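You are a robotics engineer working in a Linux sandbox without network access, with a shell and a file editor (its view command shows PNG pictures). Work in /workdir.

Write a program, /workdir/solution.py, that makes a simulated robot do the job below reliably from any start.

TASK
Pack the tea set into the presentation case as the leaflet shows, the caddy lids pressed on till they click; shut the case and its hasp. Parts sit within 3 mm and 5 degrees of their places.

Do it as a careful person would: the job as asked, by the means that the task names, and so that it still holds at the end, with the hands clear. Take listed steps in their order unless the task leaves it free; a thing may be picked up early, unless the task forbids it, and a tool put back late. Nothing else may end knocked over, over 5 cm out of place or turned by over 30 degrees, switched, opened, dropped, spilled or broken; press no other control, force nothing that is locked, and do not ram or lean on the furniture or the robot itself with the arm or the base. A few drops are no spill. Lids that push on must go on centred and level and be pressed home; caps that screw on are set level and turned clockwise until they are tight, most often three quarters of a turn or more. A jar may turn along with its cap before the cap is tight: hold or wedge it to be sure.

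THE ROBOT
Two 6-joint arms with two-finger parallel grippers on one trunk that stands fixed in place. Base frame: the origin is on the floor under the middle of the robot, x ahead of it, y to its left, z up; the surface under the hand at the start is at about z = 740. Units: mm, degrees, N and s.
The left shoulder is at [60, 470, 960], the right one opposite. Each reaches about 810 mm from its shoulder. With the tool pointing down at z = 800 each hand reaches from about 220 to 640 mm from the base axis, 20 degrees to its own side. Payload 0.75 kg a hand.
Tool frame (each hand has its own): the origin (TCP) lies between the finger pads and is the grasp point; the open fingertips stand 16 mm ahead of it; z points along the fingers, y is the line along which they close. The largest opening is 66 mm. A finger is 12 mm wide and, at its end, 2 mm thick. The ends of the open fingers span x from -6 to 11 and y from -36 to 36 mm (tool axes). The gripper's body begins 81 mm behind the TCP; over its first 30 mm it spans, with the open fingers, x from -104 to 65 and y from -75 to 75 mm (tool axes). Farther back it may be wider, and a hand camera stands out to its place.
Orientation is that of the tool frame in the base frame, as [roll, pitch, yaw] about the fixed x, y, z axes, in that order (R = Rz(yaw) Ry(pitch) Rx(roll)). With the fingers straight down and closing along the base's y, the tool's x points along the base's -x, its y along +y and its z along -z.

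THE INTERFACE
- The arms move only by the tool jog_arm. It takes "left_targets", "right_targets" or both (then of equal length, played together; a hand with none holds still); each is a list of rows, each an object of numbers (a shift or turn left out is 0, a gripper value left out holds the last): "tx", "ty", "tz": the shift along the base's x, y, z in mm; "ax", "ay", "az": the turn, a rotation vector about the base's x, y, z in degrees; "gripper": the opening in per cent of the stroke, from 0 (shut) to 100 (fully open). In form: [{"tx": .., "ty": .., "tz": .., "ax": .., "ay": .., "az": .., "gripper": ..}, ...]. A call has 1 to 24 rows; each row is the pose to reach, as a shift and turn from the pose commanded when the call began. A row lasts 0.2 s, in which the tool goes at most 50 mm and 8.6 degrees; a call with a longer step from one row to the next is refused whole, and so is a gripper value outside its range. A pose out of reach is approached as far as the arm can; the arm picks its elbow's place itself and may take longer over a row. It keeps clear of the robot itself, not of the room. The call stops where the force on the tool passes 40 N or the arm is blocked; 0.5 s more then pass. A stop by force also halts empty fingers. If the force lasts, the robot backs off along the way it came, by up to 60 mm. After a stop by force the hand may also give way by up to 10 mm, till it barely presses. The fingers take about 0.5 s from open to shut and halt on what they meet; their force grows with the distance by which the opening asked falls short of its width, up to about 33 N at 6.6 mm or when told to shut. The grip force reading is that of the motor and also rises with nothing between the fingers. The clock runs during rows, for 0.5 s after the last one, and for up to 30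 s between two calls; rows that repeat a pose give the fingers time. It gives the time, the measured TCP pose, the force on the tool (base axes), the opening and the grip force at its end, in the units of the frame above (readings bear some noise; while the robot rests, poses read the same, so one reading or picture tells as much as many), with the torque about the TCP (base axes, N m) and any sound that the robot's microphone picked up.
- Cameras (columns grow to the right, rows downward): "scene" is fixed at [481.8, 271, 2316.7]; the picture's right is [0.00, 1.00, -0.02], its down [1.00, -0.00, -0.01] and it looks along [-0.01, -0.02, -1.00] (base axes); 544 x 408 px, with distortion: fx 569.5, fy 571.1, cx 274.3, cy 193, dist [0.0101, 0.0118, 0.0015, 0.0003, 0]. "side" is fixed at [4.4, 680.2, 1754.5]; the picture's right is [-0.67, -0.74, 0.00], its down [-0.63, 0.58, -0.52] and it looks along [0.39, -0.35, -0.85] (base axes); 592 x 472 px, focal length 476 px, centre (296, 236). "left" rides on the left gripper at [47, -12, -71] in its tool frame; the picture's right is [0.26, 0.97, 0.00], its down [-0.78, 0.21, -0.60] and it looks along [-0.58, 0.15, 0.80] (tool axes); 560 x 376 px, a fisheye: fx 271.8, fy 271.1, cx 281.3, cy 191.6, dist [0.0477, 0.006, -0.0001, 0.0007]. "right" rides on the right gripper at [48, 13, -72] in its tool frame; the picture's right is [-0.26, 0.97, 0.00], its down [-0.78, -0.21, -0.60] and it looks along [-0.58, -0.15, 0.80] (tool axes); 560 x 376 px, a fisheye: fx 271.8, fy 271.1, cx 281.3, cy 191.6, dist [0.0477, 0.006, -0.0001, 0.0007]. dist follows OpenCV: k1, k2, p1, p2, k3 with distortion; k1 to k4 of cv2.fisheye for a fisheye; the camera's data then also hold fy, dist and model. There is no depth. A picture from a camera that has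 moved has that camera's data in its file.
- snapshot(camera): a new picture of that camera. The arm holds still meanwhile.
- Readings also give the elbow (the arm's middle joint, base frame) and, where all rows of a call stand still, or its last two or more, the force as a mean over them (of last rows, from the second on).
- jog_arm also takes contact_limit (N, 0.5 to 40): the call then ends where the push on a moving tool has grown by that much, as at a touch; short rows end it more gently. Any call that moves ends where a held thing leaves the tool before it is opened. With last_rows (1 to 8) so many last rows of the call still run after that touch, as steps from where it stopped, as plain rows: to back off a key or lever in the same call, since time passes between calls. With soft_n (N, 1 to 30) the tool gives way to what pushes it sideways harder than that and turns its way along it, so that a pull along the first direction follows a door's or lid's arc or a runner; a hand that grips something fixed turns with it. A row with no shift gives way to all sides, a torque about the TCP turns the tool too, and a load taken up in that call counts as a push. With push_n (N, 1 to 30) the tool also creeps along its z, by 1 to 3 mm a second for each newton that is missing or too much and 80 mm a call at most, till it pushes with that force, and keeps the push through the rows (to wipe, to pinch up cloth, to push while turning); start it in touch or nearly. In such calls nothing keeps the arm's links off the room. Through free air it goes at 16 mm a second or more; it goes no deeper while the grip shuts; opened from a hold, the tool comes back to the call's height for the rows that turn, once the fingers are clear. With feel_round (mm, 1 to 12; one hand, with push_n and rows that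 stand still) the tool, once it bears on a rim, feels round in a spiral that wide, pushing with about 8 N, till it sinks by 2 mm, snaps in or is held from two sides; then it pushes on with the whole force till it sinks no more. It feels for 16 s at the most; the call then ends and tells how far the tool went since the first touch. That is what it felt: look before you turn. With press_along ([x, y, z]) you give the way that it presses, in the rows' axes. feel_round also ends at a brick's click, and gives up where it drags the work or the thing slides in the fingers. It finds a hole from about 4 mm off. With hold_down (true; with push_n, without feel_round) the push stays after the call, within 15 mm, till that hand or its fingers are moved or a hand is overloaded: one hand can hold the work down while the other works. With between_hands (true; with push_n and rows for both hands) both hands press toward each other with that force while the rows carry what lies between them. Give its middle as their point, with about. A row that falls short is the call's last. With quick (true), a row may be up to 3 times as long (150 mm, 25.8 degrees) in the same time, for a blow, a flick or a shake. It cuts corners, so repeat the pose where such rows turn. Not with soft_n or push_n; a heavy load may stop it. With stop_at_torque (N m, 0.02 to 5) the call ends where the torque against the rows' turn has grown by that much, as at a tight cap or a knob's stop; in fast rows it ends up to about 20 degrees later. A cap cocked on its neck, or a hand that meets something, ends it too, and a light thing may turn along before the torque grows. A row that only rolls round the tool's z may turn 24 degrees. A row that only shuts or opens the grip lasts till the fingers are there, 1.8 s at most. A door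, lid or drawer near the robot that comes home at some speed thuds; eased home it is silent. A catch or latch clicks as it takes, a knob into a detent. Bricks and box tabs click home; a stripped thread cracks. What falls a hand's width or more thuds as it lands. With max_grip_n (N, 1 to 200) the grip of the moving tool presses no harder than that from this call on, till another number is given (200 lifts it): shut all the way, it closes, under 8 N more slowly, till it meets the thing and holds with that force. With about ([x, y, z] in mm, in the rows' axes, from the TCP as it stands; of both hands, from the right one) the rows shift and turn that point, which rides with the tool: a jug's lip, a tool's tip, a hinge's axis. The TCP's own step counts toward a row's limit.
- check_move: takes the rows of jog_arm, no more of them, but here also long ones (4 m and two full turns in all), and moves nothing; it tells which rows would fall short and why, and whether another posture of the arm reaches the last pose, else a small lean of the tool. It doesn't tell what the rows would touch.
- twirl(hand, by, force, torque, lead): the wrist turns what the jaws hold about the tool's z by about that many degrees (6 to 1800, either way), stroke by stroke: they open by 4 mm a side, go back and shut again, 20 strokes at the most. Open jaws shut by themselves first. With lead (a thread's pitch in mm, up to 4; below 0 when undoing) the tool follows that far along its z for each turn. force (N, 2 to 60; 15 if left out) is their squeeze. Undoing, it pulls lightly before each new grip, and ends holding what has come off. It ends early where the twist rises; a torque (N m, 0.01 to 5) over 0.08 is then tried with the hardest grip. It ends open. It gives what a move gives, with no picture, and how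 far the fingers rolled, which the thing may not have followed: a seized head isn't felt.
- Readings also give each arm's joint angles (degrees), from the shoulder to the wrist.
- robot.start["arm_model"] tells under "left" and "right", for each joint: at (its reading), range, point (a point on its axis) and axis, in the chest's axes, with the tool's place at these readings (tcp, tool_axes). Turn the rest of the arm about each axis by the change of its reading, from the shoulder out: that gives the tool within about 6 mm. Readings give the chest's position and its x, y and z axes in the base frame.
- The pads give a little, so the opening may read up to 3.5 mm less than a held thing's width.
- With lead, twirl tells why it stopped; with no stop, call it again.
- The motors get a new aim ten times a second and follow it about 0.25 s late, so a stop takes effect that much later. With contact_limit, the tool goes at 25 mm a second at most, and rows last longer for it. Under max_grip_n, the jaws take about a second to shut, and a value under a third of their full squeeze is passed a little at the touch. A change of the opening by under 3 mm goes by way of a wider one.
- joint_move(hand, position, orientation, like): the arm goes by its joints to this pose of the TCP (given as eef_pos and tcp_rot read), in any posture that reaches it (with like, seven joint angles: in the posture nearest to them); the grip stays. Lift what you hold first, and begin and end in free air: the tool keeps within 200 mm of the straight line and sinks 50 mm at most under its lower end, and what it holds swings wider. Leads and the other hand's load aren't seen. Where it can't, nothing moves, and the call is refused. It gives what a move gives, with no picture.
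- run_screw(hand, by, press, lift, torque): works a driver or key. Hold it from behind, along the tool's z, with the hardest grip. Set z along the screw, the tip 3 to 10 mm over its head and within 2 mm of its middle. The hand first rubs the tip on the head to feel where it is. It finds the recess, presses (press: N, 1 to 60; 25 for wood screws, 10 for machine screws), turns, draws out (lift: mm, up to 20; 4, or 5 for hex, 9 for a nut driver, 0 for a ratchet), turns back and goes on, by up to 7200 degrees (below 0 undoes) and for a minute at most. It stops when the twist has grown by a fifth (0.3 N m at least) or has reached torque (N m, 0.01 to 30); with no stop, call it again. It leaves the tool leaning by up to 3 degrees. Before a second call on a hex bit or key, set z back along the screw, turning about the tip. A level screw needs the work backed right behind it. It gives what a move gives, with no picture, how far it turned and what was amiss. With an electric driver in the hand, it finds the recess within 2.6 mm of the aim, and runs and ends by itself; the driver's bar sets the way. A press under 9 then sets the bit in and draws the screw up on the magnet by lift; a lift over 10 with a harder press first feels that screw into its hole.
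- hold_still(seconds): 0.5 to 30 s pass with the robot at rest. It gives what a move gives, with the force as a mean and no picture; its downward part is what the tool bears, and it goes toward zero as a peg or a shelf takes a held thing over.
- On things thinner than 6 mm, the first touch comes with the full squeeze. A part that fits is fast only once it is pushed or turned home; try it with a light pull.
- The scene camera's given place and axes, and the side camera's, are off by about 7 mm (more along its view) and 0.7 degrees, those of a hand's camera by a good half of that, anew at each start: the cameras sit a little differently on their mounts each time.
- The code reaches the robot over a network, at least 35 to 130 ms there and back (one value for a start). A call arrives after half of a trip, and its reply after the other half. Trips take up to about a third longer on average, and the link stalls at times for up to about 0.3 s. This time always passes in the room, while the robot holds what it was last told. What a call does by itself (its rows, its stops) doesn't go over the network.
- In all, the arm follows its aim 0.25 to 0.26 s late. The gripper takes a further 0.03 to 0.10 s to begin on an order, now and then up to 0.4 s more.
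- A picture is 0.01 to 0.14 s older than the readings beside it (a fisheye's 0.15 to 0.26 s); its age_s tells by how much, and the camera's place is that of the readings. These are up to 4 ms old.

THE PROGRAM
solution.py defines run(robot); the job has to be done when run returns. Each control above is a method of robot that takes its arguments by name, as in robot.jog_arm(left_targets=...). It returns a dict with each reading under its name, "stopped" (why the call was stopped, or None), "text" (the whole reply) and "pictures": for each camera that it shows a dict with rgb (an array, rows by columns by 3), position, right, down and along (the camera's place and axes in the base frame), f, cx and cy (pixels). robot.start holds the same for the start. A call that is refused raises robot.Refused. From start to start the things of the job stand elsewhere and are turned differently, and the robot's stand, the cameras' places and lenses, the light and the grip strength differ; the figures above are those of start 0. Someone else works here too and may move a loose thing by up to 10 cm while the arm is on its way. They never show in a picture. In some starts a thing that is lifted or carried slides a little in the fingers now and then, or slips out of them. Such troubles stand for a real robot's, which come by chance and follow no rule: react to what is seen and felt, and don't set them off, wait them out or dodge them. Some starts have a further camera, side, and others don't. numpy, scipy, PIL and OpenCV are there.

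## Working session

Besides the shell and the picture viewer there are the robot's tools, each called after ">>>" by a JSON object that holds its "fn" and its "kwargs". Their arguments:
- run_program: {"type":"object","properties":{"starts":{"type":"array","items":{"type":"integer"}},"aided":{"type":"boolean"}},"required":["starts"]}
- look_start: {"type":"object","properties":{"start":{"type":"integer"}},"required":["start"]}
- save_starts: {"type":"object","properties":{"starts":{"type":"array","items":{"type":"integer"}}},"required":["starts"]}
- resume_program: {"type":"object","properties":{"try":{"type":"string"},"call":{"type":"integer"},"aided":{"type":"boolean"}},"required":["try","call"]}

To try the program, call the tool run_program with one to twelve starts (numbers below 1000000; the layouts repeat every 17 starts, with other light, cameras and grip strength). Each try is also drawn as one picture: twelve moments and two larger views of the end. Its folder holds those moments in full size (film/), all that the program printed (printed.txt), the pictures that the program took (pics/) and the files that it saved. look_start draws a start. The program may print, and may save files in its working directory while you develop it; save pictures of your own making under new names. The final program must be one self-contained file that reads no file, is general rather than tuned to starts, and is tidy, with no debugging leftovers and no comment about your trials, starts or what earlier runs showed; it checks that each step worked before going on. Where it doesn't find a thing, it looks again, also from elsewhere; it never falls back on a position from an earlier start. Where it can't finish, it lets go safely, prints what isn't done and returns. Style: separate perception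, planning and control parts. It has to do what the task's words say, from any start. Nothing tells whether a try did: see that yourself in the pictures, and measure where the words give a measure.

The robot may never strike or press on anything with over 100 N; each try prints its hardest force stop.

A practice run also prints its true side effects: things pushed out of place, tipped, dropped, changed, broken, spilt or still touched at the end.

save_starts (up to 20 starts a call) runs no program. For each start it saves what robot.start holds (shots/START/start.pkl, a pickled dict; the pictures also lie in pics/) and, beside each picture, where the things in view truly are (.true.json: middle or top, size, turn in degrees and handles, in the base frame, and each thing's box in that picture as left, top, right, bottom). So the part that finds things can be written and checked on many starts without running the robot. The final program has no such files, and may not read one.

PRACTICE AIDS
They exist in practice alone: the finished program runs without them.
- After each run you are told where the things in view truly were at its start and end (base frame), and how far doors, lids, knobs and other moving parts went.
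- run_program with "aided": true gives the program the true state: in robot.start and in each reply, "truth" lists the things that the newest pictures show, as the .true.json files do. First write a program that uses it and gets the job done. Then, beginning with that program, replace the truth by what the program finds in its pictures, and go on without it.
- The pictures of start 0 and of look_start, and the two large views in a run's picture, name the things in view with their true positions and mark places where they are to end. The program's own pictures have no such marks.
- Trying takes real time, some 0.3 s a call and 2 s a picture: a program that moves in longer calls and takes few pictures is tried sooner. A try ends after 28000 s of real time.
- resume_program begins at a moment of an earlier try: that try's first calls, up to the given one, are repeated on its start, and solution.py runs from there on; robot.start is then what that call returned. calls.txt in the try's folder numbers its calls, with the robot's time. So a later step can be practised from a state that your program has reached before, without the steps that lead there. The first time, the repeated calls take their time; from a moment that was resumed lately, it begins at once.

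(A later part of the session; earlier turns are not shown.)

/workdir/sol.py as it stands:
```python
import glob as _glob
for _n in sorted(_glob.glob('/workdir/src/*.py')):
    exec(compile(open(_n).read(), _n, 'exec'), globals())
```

```bash
cd /workdir && cat src/j_find.py src/d_edges.py
```

```text
# ======================================================================
# Perception: finding the parts in several views
# ======================================================================

SHAPES_OF_MATERIAL = [((BROWN,), 0.5, (SAUCER,)), ((RED, RUST), 0.01, (RED_CADDY, RED_LID)),
                      ((GREEN, OLIVE), 0.01, (GREEN_CADDY, GREEN_LID)),
                      ((GREY, DARK), 0.5, (CUP, TEAPOT, PITCHER, INFUSER, SIEVE, POT_LID))]
SURE = 0.7
SLIDING = spread(2, 2, 0.02, 0.01, 0.01, 0.01)
LYING_FLAT, LYING_TILTED, CAUGHT = spread(8, 8, 0.05, 0.02, 0.02, 10), spread(8, 8, 2, 6, 6, 10), spread(8, 8, 8, 10, 10, 10)


class Sunk:
    """A shape as it shows when it is sunk into something up to a level; up is the upright in its frame."""

    def __init__(self, shape, up, level):
        self.shape, self.up, self.level, self.middle, self.core = shape, up, level, shape.middle, self

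    def outline(self, eye):
        edges = self.shape.outline(eye)
        return edges[edges.point @ self.up > self.level]


class Footprints:
    """What some views show just above the ground, in the cells of a grid."""
    cell = 3.0

    def __init__(self, world, views, low, high):
        self.world, self.views = world, views
        grid = np.stack(np.meshgrid(*(np.arange(a, b, self.cell) for a, b in zip(low, high)), [0.0], indexing='ij'), -1)
        self.shape, self.points = grid.shape[:2], grid.reshape(-1, 3)
        self.points[:, 2] = world.ground(self.points) + 7.0
        self.open = world.in_work_area(self.points)
        self.pixels = [view.project(self.points) for view in views]
        self.labels = np.array([sample(view.labels, uv, DARK, cv2.INTER_NEAREST) for view, uv in zip(views, self.pixels)])
        distances = np.array([np.linalg.norm(self.points - view.eye, axis=1) for view in views])
        self.weights = np.float32(np.clip(330.0 / distances, 0, 1) ** 2 * (distances < 520.0))
        for view, weights in zip(views, self.weights):
            weights *= view.shows(self.points) & ~world.behind_case(view.eye, self.points, 4.0)
        self.inside_case = world.over_case(self.points, 4.0)
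        clutter = np.uint8(~self.open | ~self.bare() & (self.weights.sum(0) > 0)).reshape(self.shape)
        wide = cv2.morphologyEx(np.pad(clutter, 40, 'edge'), cv2.MORPH_OPEN, cv2.getStructuringElement(cv2.MORPH_ELLIPSE, (39, 39)))
        self.open &= wide[40:-40, 40:-40].ravel() == 0
        for part in world.parts:
            self.explain(part)

    def explain(self, part):
        """Leaves out the pixels that show this part."""
        for view, pixels, weights in zip(self.views, self.pixels, self.weights):
            mask = np.zeros_like(view.hidden)
            for hull in part.hulls():
                paint_hull(mask, view, hull)
            if mask.any():
                weights *= sample(grown(mask, 2), pixels, 0, cv2.INTER_NEAREST) == 0

    def share(self, kinds, cells=slice(None)):
        return np.sum(self.weights[:, cells] * among(self.labels[:, cells], kinds), 0)

    def bare(self):
        share = np.where(self.inside_case, self.share((LINING, BAMBOO, NAVY, BOARD, DARK)), self.share((TABLE, BOARD, BAMBOO)))
        return share > 0.3 * self.weights.sum(0)

    def spots(self):
        """Gives the middles of unexplained patches, the widest first, each with the shapes that its colours allow."""
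        while True:
            total = self.weights.sum(0)
            taken = np.uint8(self.open & (total > 0.2) & ~self.bare()).reshape(self.shape)
            width = cv2.distanceTransform(np.pad(taken, 1), cv2.DIST_L2, 5)[1:-1, 1:-1] * self.cell
            if width.max() < 8.5:
                return
            spot = self.points[cv2.GaussianBlur(width, (0, 0), 1.0).argmax()]
            away = np.linalg.norm((self.points - spot)[:, :2], axis=1)
            near = (away < 25.0) & (taken.ravel() > 0)
            self.open &= away > max(width.max(), 15.0)
            yield spot, [shape for kinds, least, shapes in SHAPES_OF_MATERIAL for shape in shapes
                         if self.share(kinds, near).sum() > least * total[near].sum()]

    def scoop(self):
        """The rough pose of the longish patch that is yellower than the boards, or None."""
        yellow = np.zeros(len(self.points))
        for view, pixels, labels, weights in zip(self.views, self.pixels, self.labels, self.weights):
            level = np.log(sample(view.image, pixels) + 3)
            yellow += weights * (level[:, 1] - level[:, 2]) * among(labels, (BOARD, BAMBOO, LINING))
        yellow = yellow / (self.weights.sum(0) + 1e-3) + 0.07 * (self.points[:, 2] < TABLE_Z + 10.0)
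        yellow = np.float32(np.clip(yellow - 0.33, 0, 0.12) / 0.12 * (self.open & ~self.inside_case)).reshape(self.shape)
        offsets = self.cell * np.moveaxis(np.indices((49, 49)) - 24.0, 0, -1)
        best = (0.35, None)
        for yaw in range(0, 180, 5):
            beyond = np.max(np.abs(offsets @ turn_z(yaw)[:2, :2]) - vec(SCOOP.half_length, SCOOP.radius), -1)
            inner, outer = beyond < 0, (beyond > 3) & (beyond < 12)
            merit = cv2.filter2D(yellow, -1, np.float32(inner / inner.sum() - outer / outer.sum()),
                                 borderType=cv2.BORDER_CONSTANT)
            if merit.max() > best[0]:
                best = (merit.max(), pose(self.points[merit.argmax()] - 7.0 * UP, turn_z(yaw)))
        return best[1]


def best_sights(world, views, spot, count, but=()):
    """The views that show the spot best, each with the pixels in which something may hide it."""
    around = spot + 25.0 * np.vstack([np.eye(3), -np.eye(3)[:2], 2 * UP])
    merits = [np.mean(view.shows(around) & ~world.behind_case(view.eye, around)) ** 2 * view.scale_at(spot)
              for view in views]
    return [(views[i], world.hidden_at(views[i], spot + 10.0 * UP, but))
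            for i in np.argsort(merits)[::-1][:count] if merits[i] > 0.55 * max(merits)]


def resting_poses(world, shape, spot):
    """Ways in which the shape may rest with its middle over the spot, each with the information that it holds."""
    ring = Edges.circle(spot, 30.0, ANY_CHANGE, 24)
    levels = world.ground(ring.point)

    def over_spot(R):
        return pose(spot - R @ shape.middle, R)

    for level in np.unique(levels):
        for tilt in shape.tilts:
            for yaw in range(0, 360, 30) if tilt % 180 else [0]:
                T = over_spot(turn_z(yaw) @ turn([0, tilt, 0]))
                points = apply(T, shape.body)
                lowest = points[:, 2].min(where=points[:, 0] > min(world.middle[0] - TABLE_NEAR, spot[0] - 5.0), initial=np.inf)
                yield shifted(T, UP * (level - lowest)), LYING_TILTED if tilt % 180 else LYING_FLAT
    if np.ptp(levels):
        downhill = unit((levels.mean() - levels) @ ring.outward)
        for tilt in (12, 25):
            yield world.dropped(shape, over_spot(turn(np.cross(UP, downhill) * tilt))), LYING_TILTED
    if world.over_case(spot, 10.0):
        top = max([TABLE_Z + INSERT_TOP] + [apply(part.T, UP * part.shape.height)[2] for part in world.parts
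                                            if norm((part.middle - spot)[:2]) < 45.0])
        for tilt, yaw in [(0, 0)] + [(tilt, yaw) for tilt in (15, 30, 50) for yaw in range(0, 360, 45)]:
            T = over_spot(turn_z(yaw) @ turn([0, tilt, 0]))
            for level in np.arange(top, TABLE_Z + INSERT_TOP - 0.6 * shape.height, -8.0):
                yield shifted(T, UP * (level - apply(T, shape.body)[:, 2].min())), CAUGHT


def scoop_rests(world, T):
    """Ways in which the scoop may rest about the pose T: level, or with one end on something higher."""
    level = pose(T[:3, 3], turn_z(heading(T[:3, 0])))
    poses = [world.dropped(SCOOP, level @ pose(R=turn([0, pitch, 0]))) for pitch in np.arange(-12, 12.1, 0.5)]
    lowest = min(poses, key=lambda T: T[2, 3])
    prior = LYING_FLAT if lowest[2, 2] > 0.9999 else spread(8, 8, 0.3, 0.5, 0.5, 10)
    return [(shifted(lowest, lowest[:3, 1] * side), prior) for side in (0.0, 2.5, -2.5)]


def evidence(view, hidden, edges, uv, normals):
    """How well the picture bears out each edge sample at the pixels uv (up to 1), and whether it can tell."""
    seen = sample(hidden, uv, 1, cv2.INTER_NEAREST) == 0
    step = normals * max(1.5, 1.8 * view.scale_at(edges.point.mean(0)))
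    inner, outer = np.log(sample(view.image, np.stack([uv - step, uv + step])) + 10)
    sharp = np.clip(strength(outer - inner, edges.change) / 0.3, -0.5, 1.0)
    within = np.maximum(view.holds(uv - step, edges.inside), sharp * (edges.inside >= MIRROR))
    bounds = np.maximum(within - view.holds(uv + step, edges.inside), np.where(view.lenient(edges, uv), 0.7 * sharp, -1.0))
    return seen * np.where(edges.inside > 0, bounds, sharp), seen


def contrast(shape, T, sights, shifts):
    """For each shift of the shape, roughly the share of its edges that the pictures have."""
    gain, count = np.zeros(len(shifts)), 8.0
    middle = apply(T, shape.middle)
    for view, hidden in sights:
        edges = shape.outline(apply(inverse(T), view.eye))[::2].placed(T)
        if len(edges):
            uv, normals = view.trace(edges)
            uv = uv + (view.project(middle + shifts) - view.project(middle))[:, None]
            gains, seen = evidence(view, hidden, edges, uv, normals)
            gain, count = gain + gains.sum(1), count + seen.sum(1)
    return gain / count


def aim_teapot(T, sights):
    """The teapot's pose, turned about its axis till its spout and its handle lie on those in the pictures."""
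    def merit(T):
        total = 0.0
        for view, hidden in sights:
            edges = TEAPOT.tubes(apply(inverse(T), view.eye)).placed(T)
            if len(edges):
                gains, seen = evidence(view, hidden, edges, *view.trace(edges))
                total += gains.sum() - 0.3 * seen.sum()
        return total

    return max((T @ pose(R=turn_z(angle)) for angle in np.arange(0.0, 360.0, 2.5)), key=merit)


def merit_of(shape, T, sights):
    """The share of the shape's edges that the pictures have, where each view may be a little off."""
    fits = [refine(shape.outline, [sight], T, SLIDING, (3, 2)) for sight in sights]
    return sum(fit.agreeing for fit in fits) / (sum(fit.visible for fit in fits) + 10.0)


def best_rest(shape, starts, sights):
    """The part that results from the most promising of some (pose, information) to start from."""
    def fitted(shape, T, prior):
        reaches = (7, 5, 4, 3, 2) if sights[0][0].scale_at(T[:3, 3]) > 1.3 else (4, 3, 2)
        T = refine(shape.outline, sights, T, prior, (12, 9, 9, 7, 5) * (prior is CAUGHT) + reaches).T
        return Part(shape, T, merit_of(shape, T, sights) + 0.04 * (T[2, 2] > 0.999)), prior

    part, prior = max((fitted(shape.core, *start) for start in starts), key=lambda fit: fit[0].merit)
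    return fitted(shape, aim_teapot(part.T, sights), prior)[0] if shape is TEAPOT else part


def identify(world, sights, spot, shapes):
    """For each shape that may lie at the spot, the part that best explains the views."""
    slant = np.mean([(view.eye - spot) / (view.eye - spot)[2] for view, _ in sights], 0) - UP
    grid = cube_grid(45.0, 2.5)
    grid = grid[grid[:, 2] == 0]
    parts, best_rough = {}, 0.0
    for upright in (True, False):
        guesses = {shape: [] for shape in shapes}
        for shape in shapes:
            reach = slant * 0.45 * shape.height
            along = np.clip(grid @ reach / (reach @ reach + 1e-6), -1, 1)
            shifts = grid[np.linalg.norm(grid - along[:, None] * reach, axis=1) < 13.0]
            for T, prior in resting_poses(world, shape, spot + 0.9 * reach):
                if upright == (T[2, 2] > 0.999):
                    merits = contrast(shape.core, T, sights[:3], shifts)
                    guesses[shape].append((merits.max(), shifted(T, shifts[merits.argmax()]), prior))
                    best_rough = max(best_rough, merits.max())
        for shape in shapes:
            starts = [guess[1:] for guess in sorted(guesses[shape], key=lambda guess: -guess[0])[:4 + len(guesses[shape]) // 20]
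                      if guess[0] > max(best_rough - 0.22, 0.2)]
            if starts:
                part = best_rest(shape, starts, sights)
                parts[shape] = max(part, parts.get(shape, part), key=lambda part: part.merit)
        if any(part.merit > SURE + 0.06 for part in parts.values()):
            break
    return parts


def find_parts(world, views, low, high):
    """The parts that the set still lacks, as far as the views show them between two corners; and the spots in doubt."""
    footprints = Footprints(world, views, low, high)
    missing, spots = world.missing(), []
    for spot, shapes in footprints.spots():
        shapes = [shape for shape in shapes if shape in missing]
        if not shapes:
            continue
        parts = identify(world, best_sights(world, views, spot, 4), spot, shapes)
        spots.append((spot, parts))
        best = max(parts.values(), key=lambda part: part.merit, default=None)
        if best and best.merit > 0.45:
            footprints.explain(best)
    merits = np.array([[parts[shape].merit if shape in parts else 0.0 for shape in missing] for _, parts in spots])
    found, doubtful = [], dict(enumerate(spot for spot, _ in spots))
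    for i, k in zip(*linear_sum_assignment(merits.reshape(len(spots), len(missing)), maximize=True)):
        if merits[i, k] > 0.45:
            part = spots[i][1][missing[k]]
            found.append(part)
            if part.merit > max([SURE] + [other.merit + 0.04 for other in spots[i][1].values() if other is not part]):
                del doubtful[i]
    T = footprints.scoop() if SCOOP in missing else None
    if T is not None:
        found.append(best_rest(SCOOP, scoop_rests(world, T), best_sights(world, views, T[:3, 3], 3)))
    return found, [doubtful[i] for i in sorted(doubtful, key=lambda i: -merits[i].max(initial=0.0))]
# ======================================================================
# Perception: fitting the edges of a known shape to a picture
# ======================================================================

BRIGHTER = vec(0.4, 0.4, 0.2)
YELLOWER = vec(0.5, 0.5, -1.0)
BLUER = vec(-0.3, -0.7, 1.0)
REDDER = vec(1.0, -0.6, -0.4)
ANY_CHANGE = vec(0.0, 0.0, 0.0)
MIRROR = 1 << 15
CLOSE = 1.5  # pixels per millimetre


class Edges:
    """Samples on a shape's edges: place, direction, outward side and how the colour changes outward.

    Where inside is not 0, its bits name the materials that have to end at the edge; a MIRROR may show any colour.
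    """

    def __init__(self, point, tangent, outward, change, inside=0):
        self.point = np.atleast_2d(point)
        self.tangent, self.outward, self.change = (
            np.broadcast_to(a, self.point.shape) for a in (tangent, outward, change))
        self.inside = np.broadcast_to(inside, len(self.point))

    def __len__(self):
        return len(self.point)

    def fields(self):
        return self.point, self.tangent, self.outward, self.change, self.inside

    def __getitem__(self, keep):
        return Edges(*(field[keep] for field in self.fields()))

    def placed(self, T):
        R = T[:3, :3].T
        return Edges(apply(T, self.point), self.tangent @ R, self.outward @ R, self.change, self.inside)

    @staticmethod
    def join(pieces):
        return Edges(*map(np.concatenate, zip(*(piece.fields() for piece in pieces))))

    @staticmethod
    def line(a, b, outward, change, count, inside=0):
        a, b = np.asarray(a, float), np.asarray(b, float)
        t = (np.arange(count)[:, None] + 0.5) / count
        return Edges(a + t * (b - a), unit(b - a), np.asarray(outward, float), change, inside)

    @staticmethod
    def circle(centre, radius, change, count=36):
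        a = (np.arange(count) + 0.5) * 2 * np.pi / count
        radial = np.c_[np.cos(a), np.sin(a), 0 * a]
        return Edges(centre + radius * radial, np.c_[-np.sin(a), np.cos(a), 0 * a], radial, change)


def bits(*kinds):
    return sum(1 << kind for kind in kinds)


def strength(step, change):
    """How much of the expected change a step in colour has; where any change will do, tint counts most."""
    unsigned = np.sqrt(np.maximum(3.0 * np.sum(step ** 2, -1) - 8.0 * step.mean(-1) ** 2, 0.0))
    return np.where(change.any(-1), np.sum(step * change, -1), unsigned)


def sample(image, pixels, border=0, method=cv2.INTER_LINEAR):
    shape = pixels.shape[:-1]
    flat = np.ascontiguousarray(pixels, np.float32).reshape(-1, 2)
    rows = -(-len(flat) // 1024) or 1
    padded = np.zeros((rows * 1024, 2), np.float32)
    padded[:len(flat)] = flat
    out = cv2.remap(image, padded.reshape(rows, 1024, 2), None, method, borderValue=(border,) * 4)
    return out.reshape((rows * 1024,) + image.shape[2:])[:len(flat)].reshape(shape + image.shape[2:])


class View:
    """A picture with its lens and the camera's pose.

    It marks the pixels that the robot's own fingers hide, and those that have the room's clutter behind them.
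    """

    def __init__(self, picture, T=None, gains=(1.0, 1.0, 1.0)):
        self.lens = Lens(picture)
        self.raw = np.asarray(picture['rgb'])[..., :3]
        self.hidden, self.cluttered = np.zeros((2,) + self.raw.shape[:2], np.uint8)
        if self.lens.fisheye:
            black = (cv2.blur(self.raw.max(2), (3, 3)) < 4).astype(np.uint8)
            rows, columns = np.indices(black.shape)
            black[np.hypot(columns - self.lens.c[0], rows - self.lens.c[1]) < 0.5 * self.lens.width] = 0
            self.hidden = cv2.dilate(black, np.ones((13, 13), np.uint8))
        self.place(camera_pose(picture) if T is None else T)
        self.image = cv2.GaussianBlur(self.raw.astype(np.float32), (0, 0), 0.6) * np.float32(gains)
        self.labels = materials(self.image)

    def place(self, T):
        self.T, self.to_camera, self.eye = T, inverse(T), T[:3, 3]

    def project(self, points):
        return self.lens.project(apply(self.to_camera, points))

    def rays(self, pixels):
        return self.lens.rays(pixels) @ self.T[:3, :3].T

    def on_level(self, pixels, height):
        d = self.rays(pixels)
        return self.eye + d * ((height - self.eye[2]) / np.minimum(d[..., 2], -1e-3))[..., None]

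    def shows(self, points):
        return sample(self.hidden, self.project(points), 1, cv2.INTER_NEAREST) == 0

    def scale_at(self, point):
        """Pixels per millimetre."""
        return self.lens.f[0] / max(norm(point - self.eye), 1.0)

    def trace(self, edges):
        """Pixels of the edge samples and their outward normals in the picture."""
        p = edges.point
        uv, along, out = self.project(np.stack([p, p + 0.1 * edges.tangent, p + 0.1 * edges.outward]))
        t = unit(along - uv)
        n = np.c_[-t[:, 1], t[:, 0]]
        return uv, n * np.where(np.sum((out - uv) * n, 1) < 0, -1.0, 1.0)[:, None]

    def holds(self, pixels, inside):
        """Whether the pixels show one of the materials whose bits are set."""
        return (inside >> sample(self.labels, pixels, DARK, cv2.INTER_NEAREST)) & 1

    def lenient(self, edges, pixels):
        """Whether an edge counts at the pixels without its materials: in close views, and against clutter."""
        return (self.scale_at(edges.point.mean(0)) > CLOSE) | (sample(self.cluttered, pixels, 0, cv2.INTER_NEAREST) > 0)

    def match(self, edges, reach, hidden):
        """Finds the best step in colour within reach (pixels) of each sample, across the edge."""
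        uv, n = self.trace(edges)
        visible = sample(hidden, uv, 1, cv2.INTER_NEAREST) == 0
        edges, uv, n = edges[visible], uv[visible], n[visible]
        t = np.c_[n[:, 1], -n[:, 0]]
        step = 0.5 if reach < 4 else 1.0
        s = np.arange(-math.ceil(reach / step) - 2, math.ceil(reach / step) + 3) * step
        line = uv[:, None] + n[:, None] * s[:, None]
        profile = sample(self.image, line + t[:, None] * vec(-0.8, 0.8)[:, None, None, None]).mean(0)
        slope = (profile[:, 2:] - profile[:, :-2]) / (2 * step)
        d = strength(slope, edges.change[:, None])
        line, s, middle = line[:, 2:-2], s[2:-2], d[:, 1:-1]
        peak = (middle >= d[:, 2:]) & (middle > d[:, :-2]) & (middle > 2.0)
        peak &= sample(hidden, line, 1, cv2.INTER_NEAREST) == 0
        merit = peak * np.sqrt(np.abs(middle)) * np.exp(-0.7 * (s / reach) ** 2)
        if edges.inside.any():
            within, beyond = self.holds(line + n[:, None] * vec(-2.2, 2.6)[:, None, None, None], edges.inside[:, None])
            bounds = ((within | (edges.inside >= MIRROR)[:, None]) > beyond) | (edges.inside == 0)[:, None]
            merit *= np.where(bounds, 1.0, 0.5 * self.lenient(edges, uv)[:, None])
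        i, k = np.arange(len(uv)), merit.argmax(1)
        bend = np.minimum(d[i, k] - 2 * d[i, k + 1] + d[i, k + 2], -1e-6)
        offset = s[k] + step * np.clip(0.5 * (d[i, k] - d[i, k + 2]) / bend, -0.5, 0.5)
        return Matches(visible, uv + n * offset[:, None], n, merit[i, k] > 0)


class Matches:
    """Which samples of some edges are visible, and for these, where the picture has its edge."""

    def __init__(self, visible, pixel, normal, found):
        self.visible, self.pixel, self.normal, self.found = visible, pixel, normal, found

    def misses(self, view, points):
        return np.sum((view.project(points) - self.pixel) * self.normal, -1)

    def normal_equations(self, view, points, pivot, width):
        """Robust least squares for a shift and a turn (radians) about the pivot; also how many samples agree."""
        points = points[self.visible]
        miss = self.misses(view, points + np.vstack([np.zeros(3), 0.05 * np.eye(3)])[:, None])
        slide = (miss[1:] - miss[0]).T / 0.05
        J = np.c_[slide, np.cross(points - pivot, slide)]
        weight = self.found / (1 + (miss[0] / (1.5 * width)) ** 2) ** 2 / (2.0 * width) ** 2
        leeway = np.maximum(0.9, 0.5 * view.lens.f[0] / np.linalg.norm(points - view.eye, axis=1))
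        agreeing = np.sum(self.found * np.exp(-0.5 * (miss[0] / leeway) ** 2))
        return J.T @ (J * weight[:, None]), -J.T @ (weight * miss[0]), agreeing


class Fit:
    """A shape's pose, and how many of its visible edge samples agree with it."""

    def __init__(self, T, agreeing, visible):
        self.T, self.agreeing, self.visible = T, agreeing, visible
        self.support = agreeing / (visible + 6.0)


def spread(*sigmas):
    """Information matrix of independent errors."""
    return np.diag(1.0 / np.square(np.array(sigmas, float)))


def refine(outline, sights, T, prior, reaches, centre=None):
    """Moves a shape's pose T till its edges lie on those in the pictures.

    sights are (view, hidden pixels); outline(eye) gives the edges that show from the eye, in the shape's frame.
    prior is the information on the pose's shift and turn (base axes) from centre, which is T if left out.
    """
    centre = T if centre is None else centre
    units = np.r_[np.ones(3), np.radians(np.ones(3))]
    for reach in reaches:
        width = max(0.45, 0.22 * reach)
        shapes = [outline(apply(inverse(T), view.eye)) for view, _ in sights]
        found = [view.match(edges.placed(T), reach, hidden) for (view, hidden), edges in zip(sights, shapes)]
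        for _ in range(2):
            sums = [matches.normal_equations(view, apply(T, edges.point), T[:3, 3], width)
                    for (view, _), edges, matches in zip(sights, shapes, found)]
            information, pull, agreeing = (sum(terms) for terms in zip(*sums))
            information, pull = information * np.outer(units, units), pull * units
            T = moved(T, np.linalg.solve(information + prior, pull + prior @ difference(centre, T)))
    return Fit(T, agreeing, sum(matches.visible.sum() for matches in found))
```

```bash
cd /workdir && cat exp/rec.py exp/wrap.py exp/e13.py exp/ck.py; ls exp; ls runs | tail -30; du -sh runs
```

```text
# ---------------- development wrapper (not part of the final program)
import pickle as _pickle
np.set_printoptions(suppress=True, precision=1, linewidth=200)
_LOGF = open('log.txt', 'w')
def say(*a):
    print(*a, file=_LOGF, flush=True)
class Recorder:
    def __init__(s, robot):
        s._r = robot; s.start = robot.start; s.Refused = robot.Refused; s.n = 0; s.last = robot.start
        s._f = open('calls.pkl', 'wb'); s._put('start', {}, robot.start)
    def _put(s, name, kw, o):
        o = dict(o)
        if o.get('pictures'):
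            o['pictures'] = {c: dict(p, rgb=cv2.imencode('.png', np.asarray(p['rgb'])[..., :3], [cv2.IMWRITE_PNG_COMPRESSION, 1])[1].tobytes()) for c, p in o['pictures'].items()}
        _pickle.dump((name, kw, o), s._f); s._f.flush()
    def __getattr__(s, name):
        f = getattr(s._r, name)
        def call(**kw):
            o = f(**kw); s.n += 1; s._put(name, kw, o); s.last = o if 'time_s' in o else s.last
            extra = {k: v for k, v in o.items() if not k.startswith(('left_', 'right_', 'chest')) and k not in ('text', 'pictures', 'truth', 'time_s', 'stops so far') and 'allow a turn' not in k and not k.startswith('stopped in') and v}
            if extra: say('   call', s.n, name, extra)
            return o
        return call
    def note(s, kind, **k):
        _pickle.dump(('note', dict(k, kind=kind, n=s.n), {}), s._f); s._f.flush()

class _Saver(_pickle.Pickler):
    def persistent_id(s, o):
        if isinstance(o, Recorder): return ('robot',)
        if isinstance(o, type) and globals().get(o.__name__) is o and o.__module__ == Recorder.__module__: return ('g', o.__name__)
        if isinstance(o, (Turned, Scoop)): return ('s', o.name)
        if isinstance(o, Place): return ('p', o.name)
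class _Loader(_pickle.Unpickler):
    def persistent_load(s, k):
        if k[0] == 'robot': return s.robot
        if k[0] == 'g': return globals()[k[1]]
        return next(x for x in (TEA_SET if k[0] == 's' else PLACES) if x.name == k[1])
_DEV = {}
def checkpoint(job, label=''):
    robot = _DEV['robot']; n = robot.n + _DEV.get('base', 0)
    say('== checkpoint', n, label, 't', robot.last['time_s'], 'cpu %.0f' % time.process_time())
    import gzip
    for v in job.rig.eyes.blank.values(): v.image = v.raw = v.labels = None; v.inset = np.round(v.inset)
    with gzip.open('ck%d.pkl' % n, 'wb', 1) as f: _Saver(f, 4).dump(job)
def load_checkpoint(path, robot):
    import gzip
    L = _Loader(gzip.open(path, 'rb')); L.robot = robot
    return L.load()
def dev_begin(robot):
    "gives the recorder and the resumed job, if any"
    import os, re
    robot = _DEV['robot'] = Recorder(robot); job = None
    if robot.start['time_s'] > 0:
        run, n = open('/workdir/resume.txt').read().split()
        _DEV['base'] = int(n); job = load_checkpoint('/workdir/runs/%s/ck%s.pkl' % (run, n), robot)
    return robot, job
def dev_view(kind, view, seen, was):
    robot = _DEV['robot']; d = difference(seen.T, was.T)
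    say('   %s #%d %s merit %.2f d %s tilt %.1f' % (kind, robot.n, seen.shape.name, seen.merit, d, seen.tilt), {k[0]: '%d/%d' % tuple(v) for k, v in view.support.items()}, view.astray or '')
    robot.note('view', what=kind, shape=seen.shape.name, T=seen.T, was=was.T, cam=view.T, merit=seen.merit, hidden=np.packbits(view.hidden))
def dev_note(kind, view, world):
    robot = _DEV['robot']
    say('   %s #%d' % (kind, robot.n), {k[0]: '%d/%d' % tuple(v) for k, v in getattr(view, 'support', {}).items()}, getattr(view, 'astray', '') or '')
    robot.note('lidview', what=kind, cam=view.T, case=world.case, lid=world.lid_angle, hidden=np.packbits(view.hidden))
def dev_snap(rig, arm):
    side = arm.side
    picture = rig.robot.snapshot(camera=side)['pictures'][side]
    dev_note('snap', View(picture, arm.pose @ rig.calibration.mount(side)), rig.world)
    if 'side' in _DEV.get('cams', ()): rig.robot.snapshot(camera='side')
def dev_trouble(e):
    import traceback
    say('!! trouble:', e, '' if isinstance(e, Trouble) else traceback.format_exc())
    _DEV['troubles'] = _DEV.get('troubles', 0) + 1
    if _DEV['troubles'] > _DEV.get('most', 7): raise SystemError('too many troubles')

_stock = Rig.take_stock
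def take_stock(self):
    _DEV['stock'] = _DEV.get('stock', 0) + 1
    if _DEV['stock'] > 7: raise SystemError('too many surveys')
    _stock(self)
Rig.take_stock = take_stock
def run(robot):
    robot, job = dev_begin(robot)
    job = job or Job(robot)
    job.rig.vain_eyes = getattr(job.rig, 'vain_eyes', [])
    try:
        job.work()
        print('DONE')
    except (Trouble, SystemError) as e:
        print('FAILED', e)
    checkpoint(job, 'end')
    print('calls', robot.n, 'cpu %.0f' % time.process_time(), 'case', job.world.case[:2, 3], heading(job.world.case[:3, 0]), 'missing', [s.name for s in job.world.missing()])
"job, views = at(RUN, checkpoint, upto): the job at a checkpoint, with the later calls' readings and looks taken in"
from mk import *
import sol, gzip
sol.say=lambda *a:None
np.set_printoptions(precision=1,suppress=True,linewidth=200)
class L(pickle.Unpickler):
    def persistent_load(s,k):
        if k[0]=='robot': return s.robot
        if k[0]=='g': return getattr(sol,k[1])
        return next(x for x in (TEA_SET if k[0]=='s' else PLACES) if x.name==k[1])
def job_at(run,n,robot=None):
    l=L(gzip.open(f'/workdir/runs/{run}/ck{n}.pkl','rb')); l.robot=robot or Fake(None); job=l.load()
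    for p in job.world.parts: p.tries=getattr(p,'tries',0)
    return job
def at(run,n,upto,base=0):
    robot=Fake(None); job=job_at(run,n,robot); rig=job.rig; views=[]; top=None
    it=(c for c in calls_of(run,False) if c[0]!='note'); next(it)
    for i,(name,k,o) in enumerate(it,1+base):
        if i<=n: continue
        if i>upto: break
        if name=='snapshot': o['pictures']={c:dict(p,rgb=cv2.imdecode(np.frombuffer(p['rgb'],np.uint8),1)) for c,p in o['pictures'].items()}
        robot.o=o
        if name=='jog_arm': rig.arms['right_targets' in k].take(o)
        elif k['camera']=='scene': top=rig.eyes.find_landmarks()
        elif k['camera'] in SIDES: v=rig.eyes.look(rig.arms[k['camera']=='right']); v.n=i; v.truth=o.get('truth'); views.append(v)
    for v in views: rig.eyes.relocate(v)
    return job,views,top
bias.py
cal0.py
cal1.py
cal_004_start10.pkl
cal_004_start13.pkl
cal_004_start14.pkl
cal_004_start3.pkl
cal_004_start4.pkl
cal_004_start9.pkl
cal_005_start0.pkl
cal_005_start16.pkl
cal_005_start4.pkl
cal_005_start5.pkl
cal_005_start7.pkl
cal_005_start8.pkl
casefit0.py
ck.py
col0.py
col1.py
col2.py
col3.py
dbg.py
e1.py
e10.py
e11.py
e12.py
e13.py
e14.py
e15.py
e16.py
e2.py
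e20.py
e21.py
e3.py
e4.py
e5.py
e6.py
e7.py
e8.py
e9.py
el.py
fing0.py
fing1.py
fl.py
fl_021_start14.pkl
fl_021_start6.pkl
fl_021_start9.pkl
fp.py
gs.py
ih.py
joint0.py
joint1.py
joint2.py
joint3.py
joint4.py
js.py
jt.py
kf.py
kin0.py
lag.py
lag2.py
lag3.py
lag4.py
lint.py
lp.py
lv.py
mk.py
mock.py
mount0.py
nv.py
oh.py
parts0.pkl
parts1.pkl
parts10.pkl
parts11.pkl
parts12.pkl
parts13.pkl
parts14.pkl
parts15.pkl
parts16.pkl
parts2.pkl
parts3.pkl
parts4.pkl
parts5.pkl
parts6.pkl
parts7.pkl
parts8.pkl
parts9.pkl
pic.py
prof0.py
q.py
raw.py
rec.py
replay.py
sc0.py
sc1.py
sc2.py
sc3.py
sc4.py
sc5.py
simple.py
smoke.py
sr.py
sv0.pkl
sv1.pkl
sv10.pkl
sv11.pkl
sv12.pkl
sv13.pkl
sv14.pkl
sv15.pkl
sv16.pkl
sv2.pkl
sv3.pkl
sv4.pkl
sv5.pkl
sv6.pkl
sv7.pkl
sv8.pkl
sv9.pkl
t.py
t1.py
t2.py
t3.py
t4.py
t8.py
t9.py
to.py
tp0.py
tr.py
tri.py
tri2.py
ty.py
v1.py
v2.py
v3.py
wrap.py
025_start7
025_start9
026_start1
027_start1
028_start1
029_start1
030_start1
031_start10
031_start13
031_start15
031_start16
031_start4
031_start5
032_start4
033_start4
034_start0
034_start11
034_start12
034_start14
034_start6
034_start8
035_start8
036_start8
037_start8
038_start0
038_start4
038_start41
038_start47
038_start49
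038_start6
4.4G	runs
```

```bash
cd /workdir && df -h . | tail -1; for r in 038_start4 038_start6; do echo == $r; grep -n -E "leg|judged|left #|trouble|stock" runs/$r/log.txt | cut -c1-190 | tail -32; done
```

```text
/dev/vda        252G  6.4G   75G   8% /
== 038_start4
165:   judged [ 0.5 -0.1 -2.1] tilt 0.2 turned 0.0 aside 0.5 raised -2.0 astride 0.0
167: leg red lid left risk 0.77 lean 12 tilt 12 [330.    1.6 740. ]
176:   left #353 red lid merit 0.79 d [-1.1 -0.7 -0.3 -0.  -0.  -3.5] tilt 0.0 {'c': '76/78', 'r': '22/24'} 
178: leg red lid right risk 0.38 lean 20 tilt 0 final
193:   left #379 red lid merit 0.67 d [ 0.4  0.4  1.1 -0.4 -0.9  0. ] tilt 1.0 {'c': '70/78', 'l': '6/7', 'r': '11/13'} 
195: leg green lid left risk 0.73 lean 0 tilt 0 [330.    1.5 740. ]
204:   left #399 green lid merit 0.77 d [ 0.5 -0.8 -0.4  0.   0.   2.6] tilt 0.0 {'c': '75/77', 'r': '16/17'} 
206: leg green lid right risk 0.36 lean 20 tilt 0 final
220:   left #424 green lid merit 0.69 d [ 1.   0.7  1.3 -0.5 -0.6  0. ] tilt 0.8 {'c': '83/92', 'r': '21/22'} 
222: leg saucer 1 left risk 0.37 lean 10 tilt 0 final
233:   left #442 saucer merit 0.76 d [ 0.8  0.1 -0.5  0.1 -0.   0. ] tilt 0.1 {'c': '57/66', 'l': '27/29'} 
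234:   judged [ 0.8  0.1 -0.5] tilt 0.1 turned 0.0 aside 0.8 raised -0.5 astride 0.0
236: leg saucer 2 right risk 0.86 lean 30 tilt 0 final
247:   left #463 saucer merit 0.74 d [ 1.  -0.5 -0.8 -0.6 -0.  -0. ] tilt 0.6 {'c': '55/62', 'l': '50/51'} 
248:   judged [ 1.  -0.4 -0.8] tilt 0.6 turned 0.0 aside 1.1 raised -0.5 astride 0.0
250: leg saucer 3 right risk 0.33 lean 10 tilt 0 final
262:   left #484 saucer merit 0.76 d [ 1.5  0.2 -0.2 -0.9  0.4 -0. ] tilt 1.0 {'c': '66/72', 'l': '26/27', 'r': '14/18'} 
263:   judged [ 1.5  0.3 -0.2] tilt 1.0 turned 0.0 aside 1.6 raised 0.3 astride 0.0
265: leg saucer 4 right risk 0.18 lean 0 tilt 0 final
272:!! trouble: the saucer has slipped out of the fingers 
274:  stock [('saucer', np.float64(0.83), array([ 554., -486.,  747.]), 0)] unsure 0 spots 0 missing []
276: leg saucer 4 right risk 0.18 lean 0 tilt 0 final
287:   left #543 saucer merit 0.76 d [-0.7 -0.5  3.4  2.6 -5.2 -0. ] tilt 5.8 {'c': '48/53', 'r': '21/22'} 
288:   judged [-1.3 -0.8  3.4] tilt 5.8 turned 0.0 aside 1.5 raised 6.2 astride 0.0
290: leg saucer 4 right risk 0.19 lean 6 tilt 6 final
295:!! trouble: the saucer is not between the fingers 
297:  stock [('saucer', np.float64(0.73), array([485., -98., 777.]), 2)] unsure 0 spots 0 missing []
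299:!! trouble: the saucer cannot be taken as it lies 
301:  stock [('saucer', np.float64(0.74), array([485., -98., 778.]), 0)] unsure 0 spots 0 missing []
303:!! trouble: the saucer cannot be taken as it lies 
305:  stock [('saucer', np.float64(0.73), array([485., -98., 778.]), 2)] unsure 0 spots 0 missing []
307:!! trouble: the saucer cannot be taken as it lies 
== 038_start6
78: leg teapot lid left risk 0.23 lean 0 tilt 0 final
91:   left #195 teapot lid merit 0.70 d [-0.2 -1.8  2.2  1.1  0.2  0. ] tilt 1.1 {'c': '96/103', 'l': '16/18'} 
92:   judged [-0.7 -2.4  2.2] tilt 1.1 turned 0.0 aside 2.5 raised 2.4 astride 2.4
94: leg teapot lid left risk 0.22 lean 1 tilt 1 final
125:   left #237 teapot lid merit 0.72 d [-0.4 -1.4  3.   0.6 -0.7  0. ] tilt 0.9 {'c': '93/99', 'l': '14/15'} 
126:   judged [-1.1 -1.9  3. ] tilt 0.9 turned 0.0 aside 2.2 raised 3.3 astride 1.8
128: leg red caddy left risk 0.37 lean 10 tilt 0 final
142:   left #264 red caddy merit 0.75 d [-1.5 -1.4 -1.2 -0.7  0.6  0. ] tilt 1.0 {'c': '76/81', 'r': '21/26'} 
143:   judged [-1.2 -1.  -1.2] tilt 1.0 turned 0.0 aside 1.6 raised -0.9 astride 0.0
145: leg green caddy left risk 1.72 lean 30 tilt 0 final
157:   left #285 green caddy merit 0.71 d [-0.6  1.2 -0.1  0.7 -0.4 -0. ] tilt 0.8 {'c': '55/63', 'r': '21/22'} 
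158:   judged [-0.8  0.9 -0.1] tilt 0.8 turned 0.0 aside 1.2 raised 0.2 astride 0.0
160: leg red lid left risk 0.33 lean 20 tilt 0 final
175:   left #311 red lid merit 0.74 d [ 1.3 -0.5  0.7 -0.9  0.2  0. ] tilt 1.0 {'c': '55/61', 'r': '24/26'} 
177: leg green lid left risk 0.57 lean 11 tilt 21 final
192:   left #334 green lid merit 0.73 d [ 0.6 -0.7  1.1  0.  -0.3 -0. ] tilt 0.3 {'c': '49/52', 'r': '23/24'} 
194: leg saucer 1 left risk 0.48 lean 20 tilt 0 final
206:   left #354 saucer merit 0.77 d [ 0.3 -1.3  4.2 -2.1 -0.1  0.1] tilt 2.1 {'c': '66/70', 'l': '20/23'} 
207:   judged [ 0.3 -1.1  4.2] tilt 2.1 turned 0.0 aside 1.1 raised 5.2 astride 0.0
209: leg saucer 1 left risk 0.18 lean 2 tilt 2 final
215:!! trouble: the saucer has slipped out of the fingers 
217:  stock [('saucer', np.float64(0.69), array([452., 239., 778.]), 1)] unsure 1 spots 1 missing ['saucer']
218:  stock [('saucer', np.float64(0.77), array([452., 238., 778.]), 1)] unsure 0 spots 0 missing []
220:!! trouble: the saucer cannot be taken as it lies 
222:  stock [('saucer', np.float64(0.7), array([452., 238., 778.]), 1)] unsure 0 spots 0 missing []
224:!! trouble: the saucer cannot be taken as it lies 
226:  stock [('saucer', np.float64(0.66), array([452., 239., 778.]), 1)] unsure 1 spots 1 missing ['saucer']
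227:  stock [('saucer', np.float64(0.74), array([452., 239., 778.]), 2)] unsure 0 spots 0 missing []
229:!! trouble: the saucer cannot be taken as it lies 
231:  stock [('saucer', np.float64(0.68), array([452., 239., 778.]), 1)] unsure 1 spots 1 missing ['saucer']
232:  stock [('saucer', np.float64(0.76), array([452., 238., 778.]), 1)] unsure 0 spots 0 missing []
234:!! trouble: the saucer cannot be taken as it lies 
```

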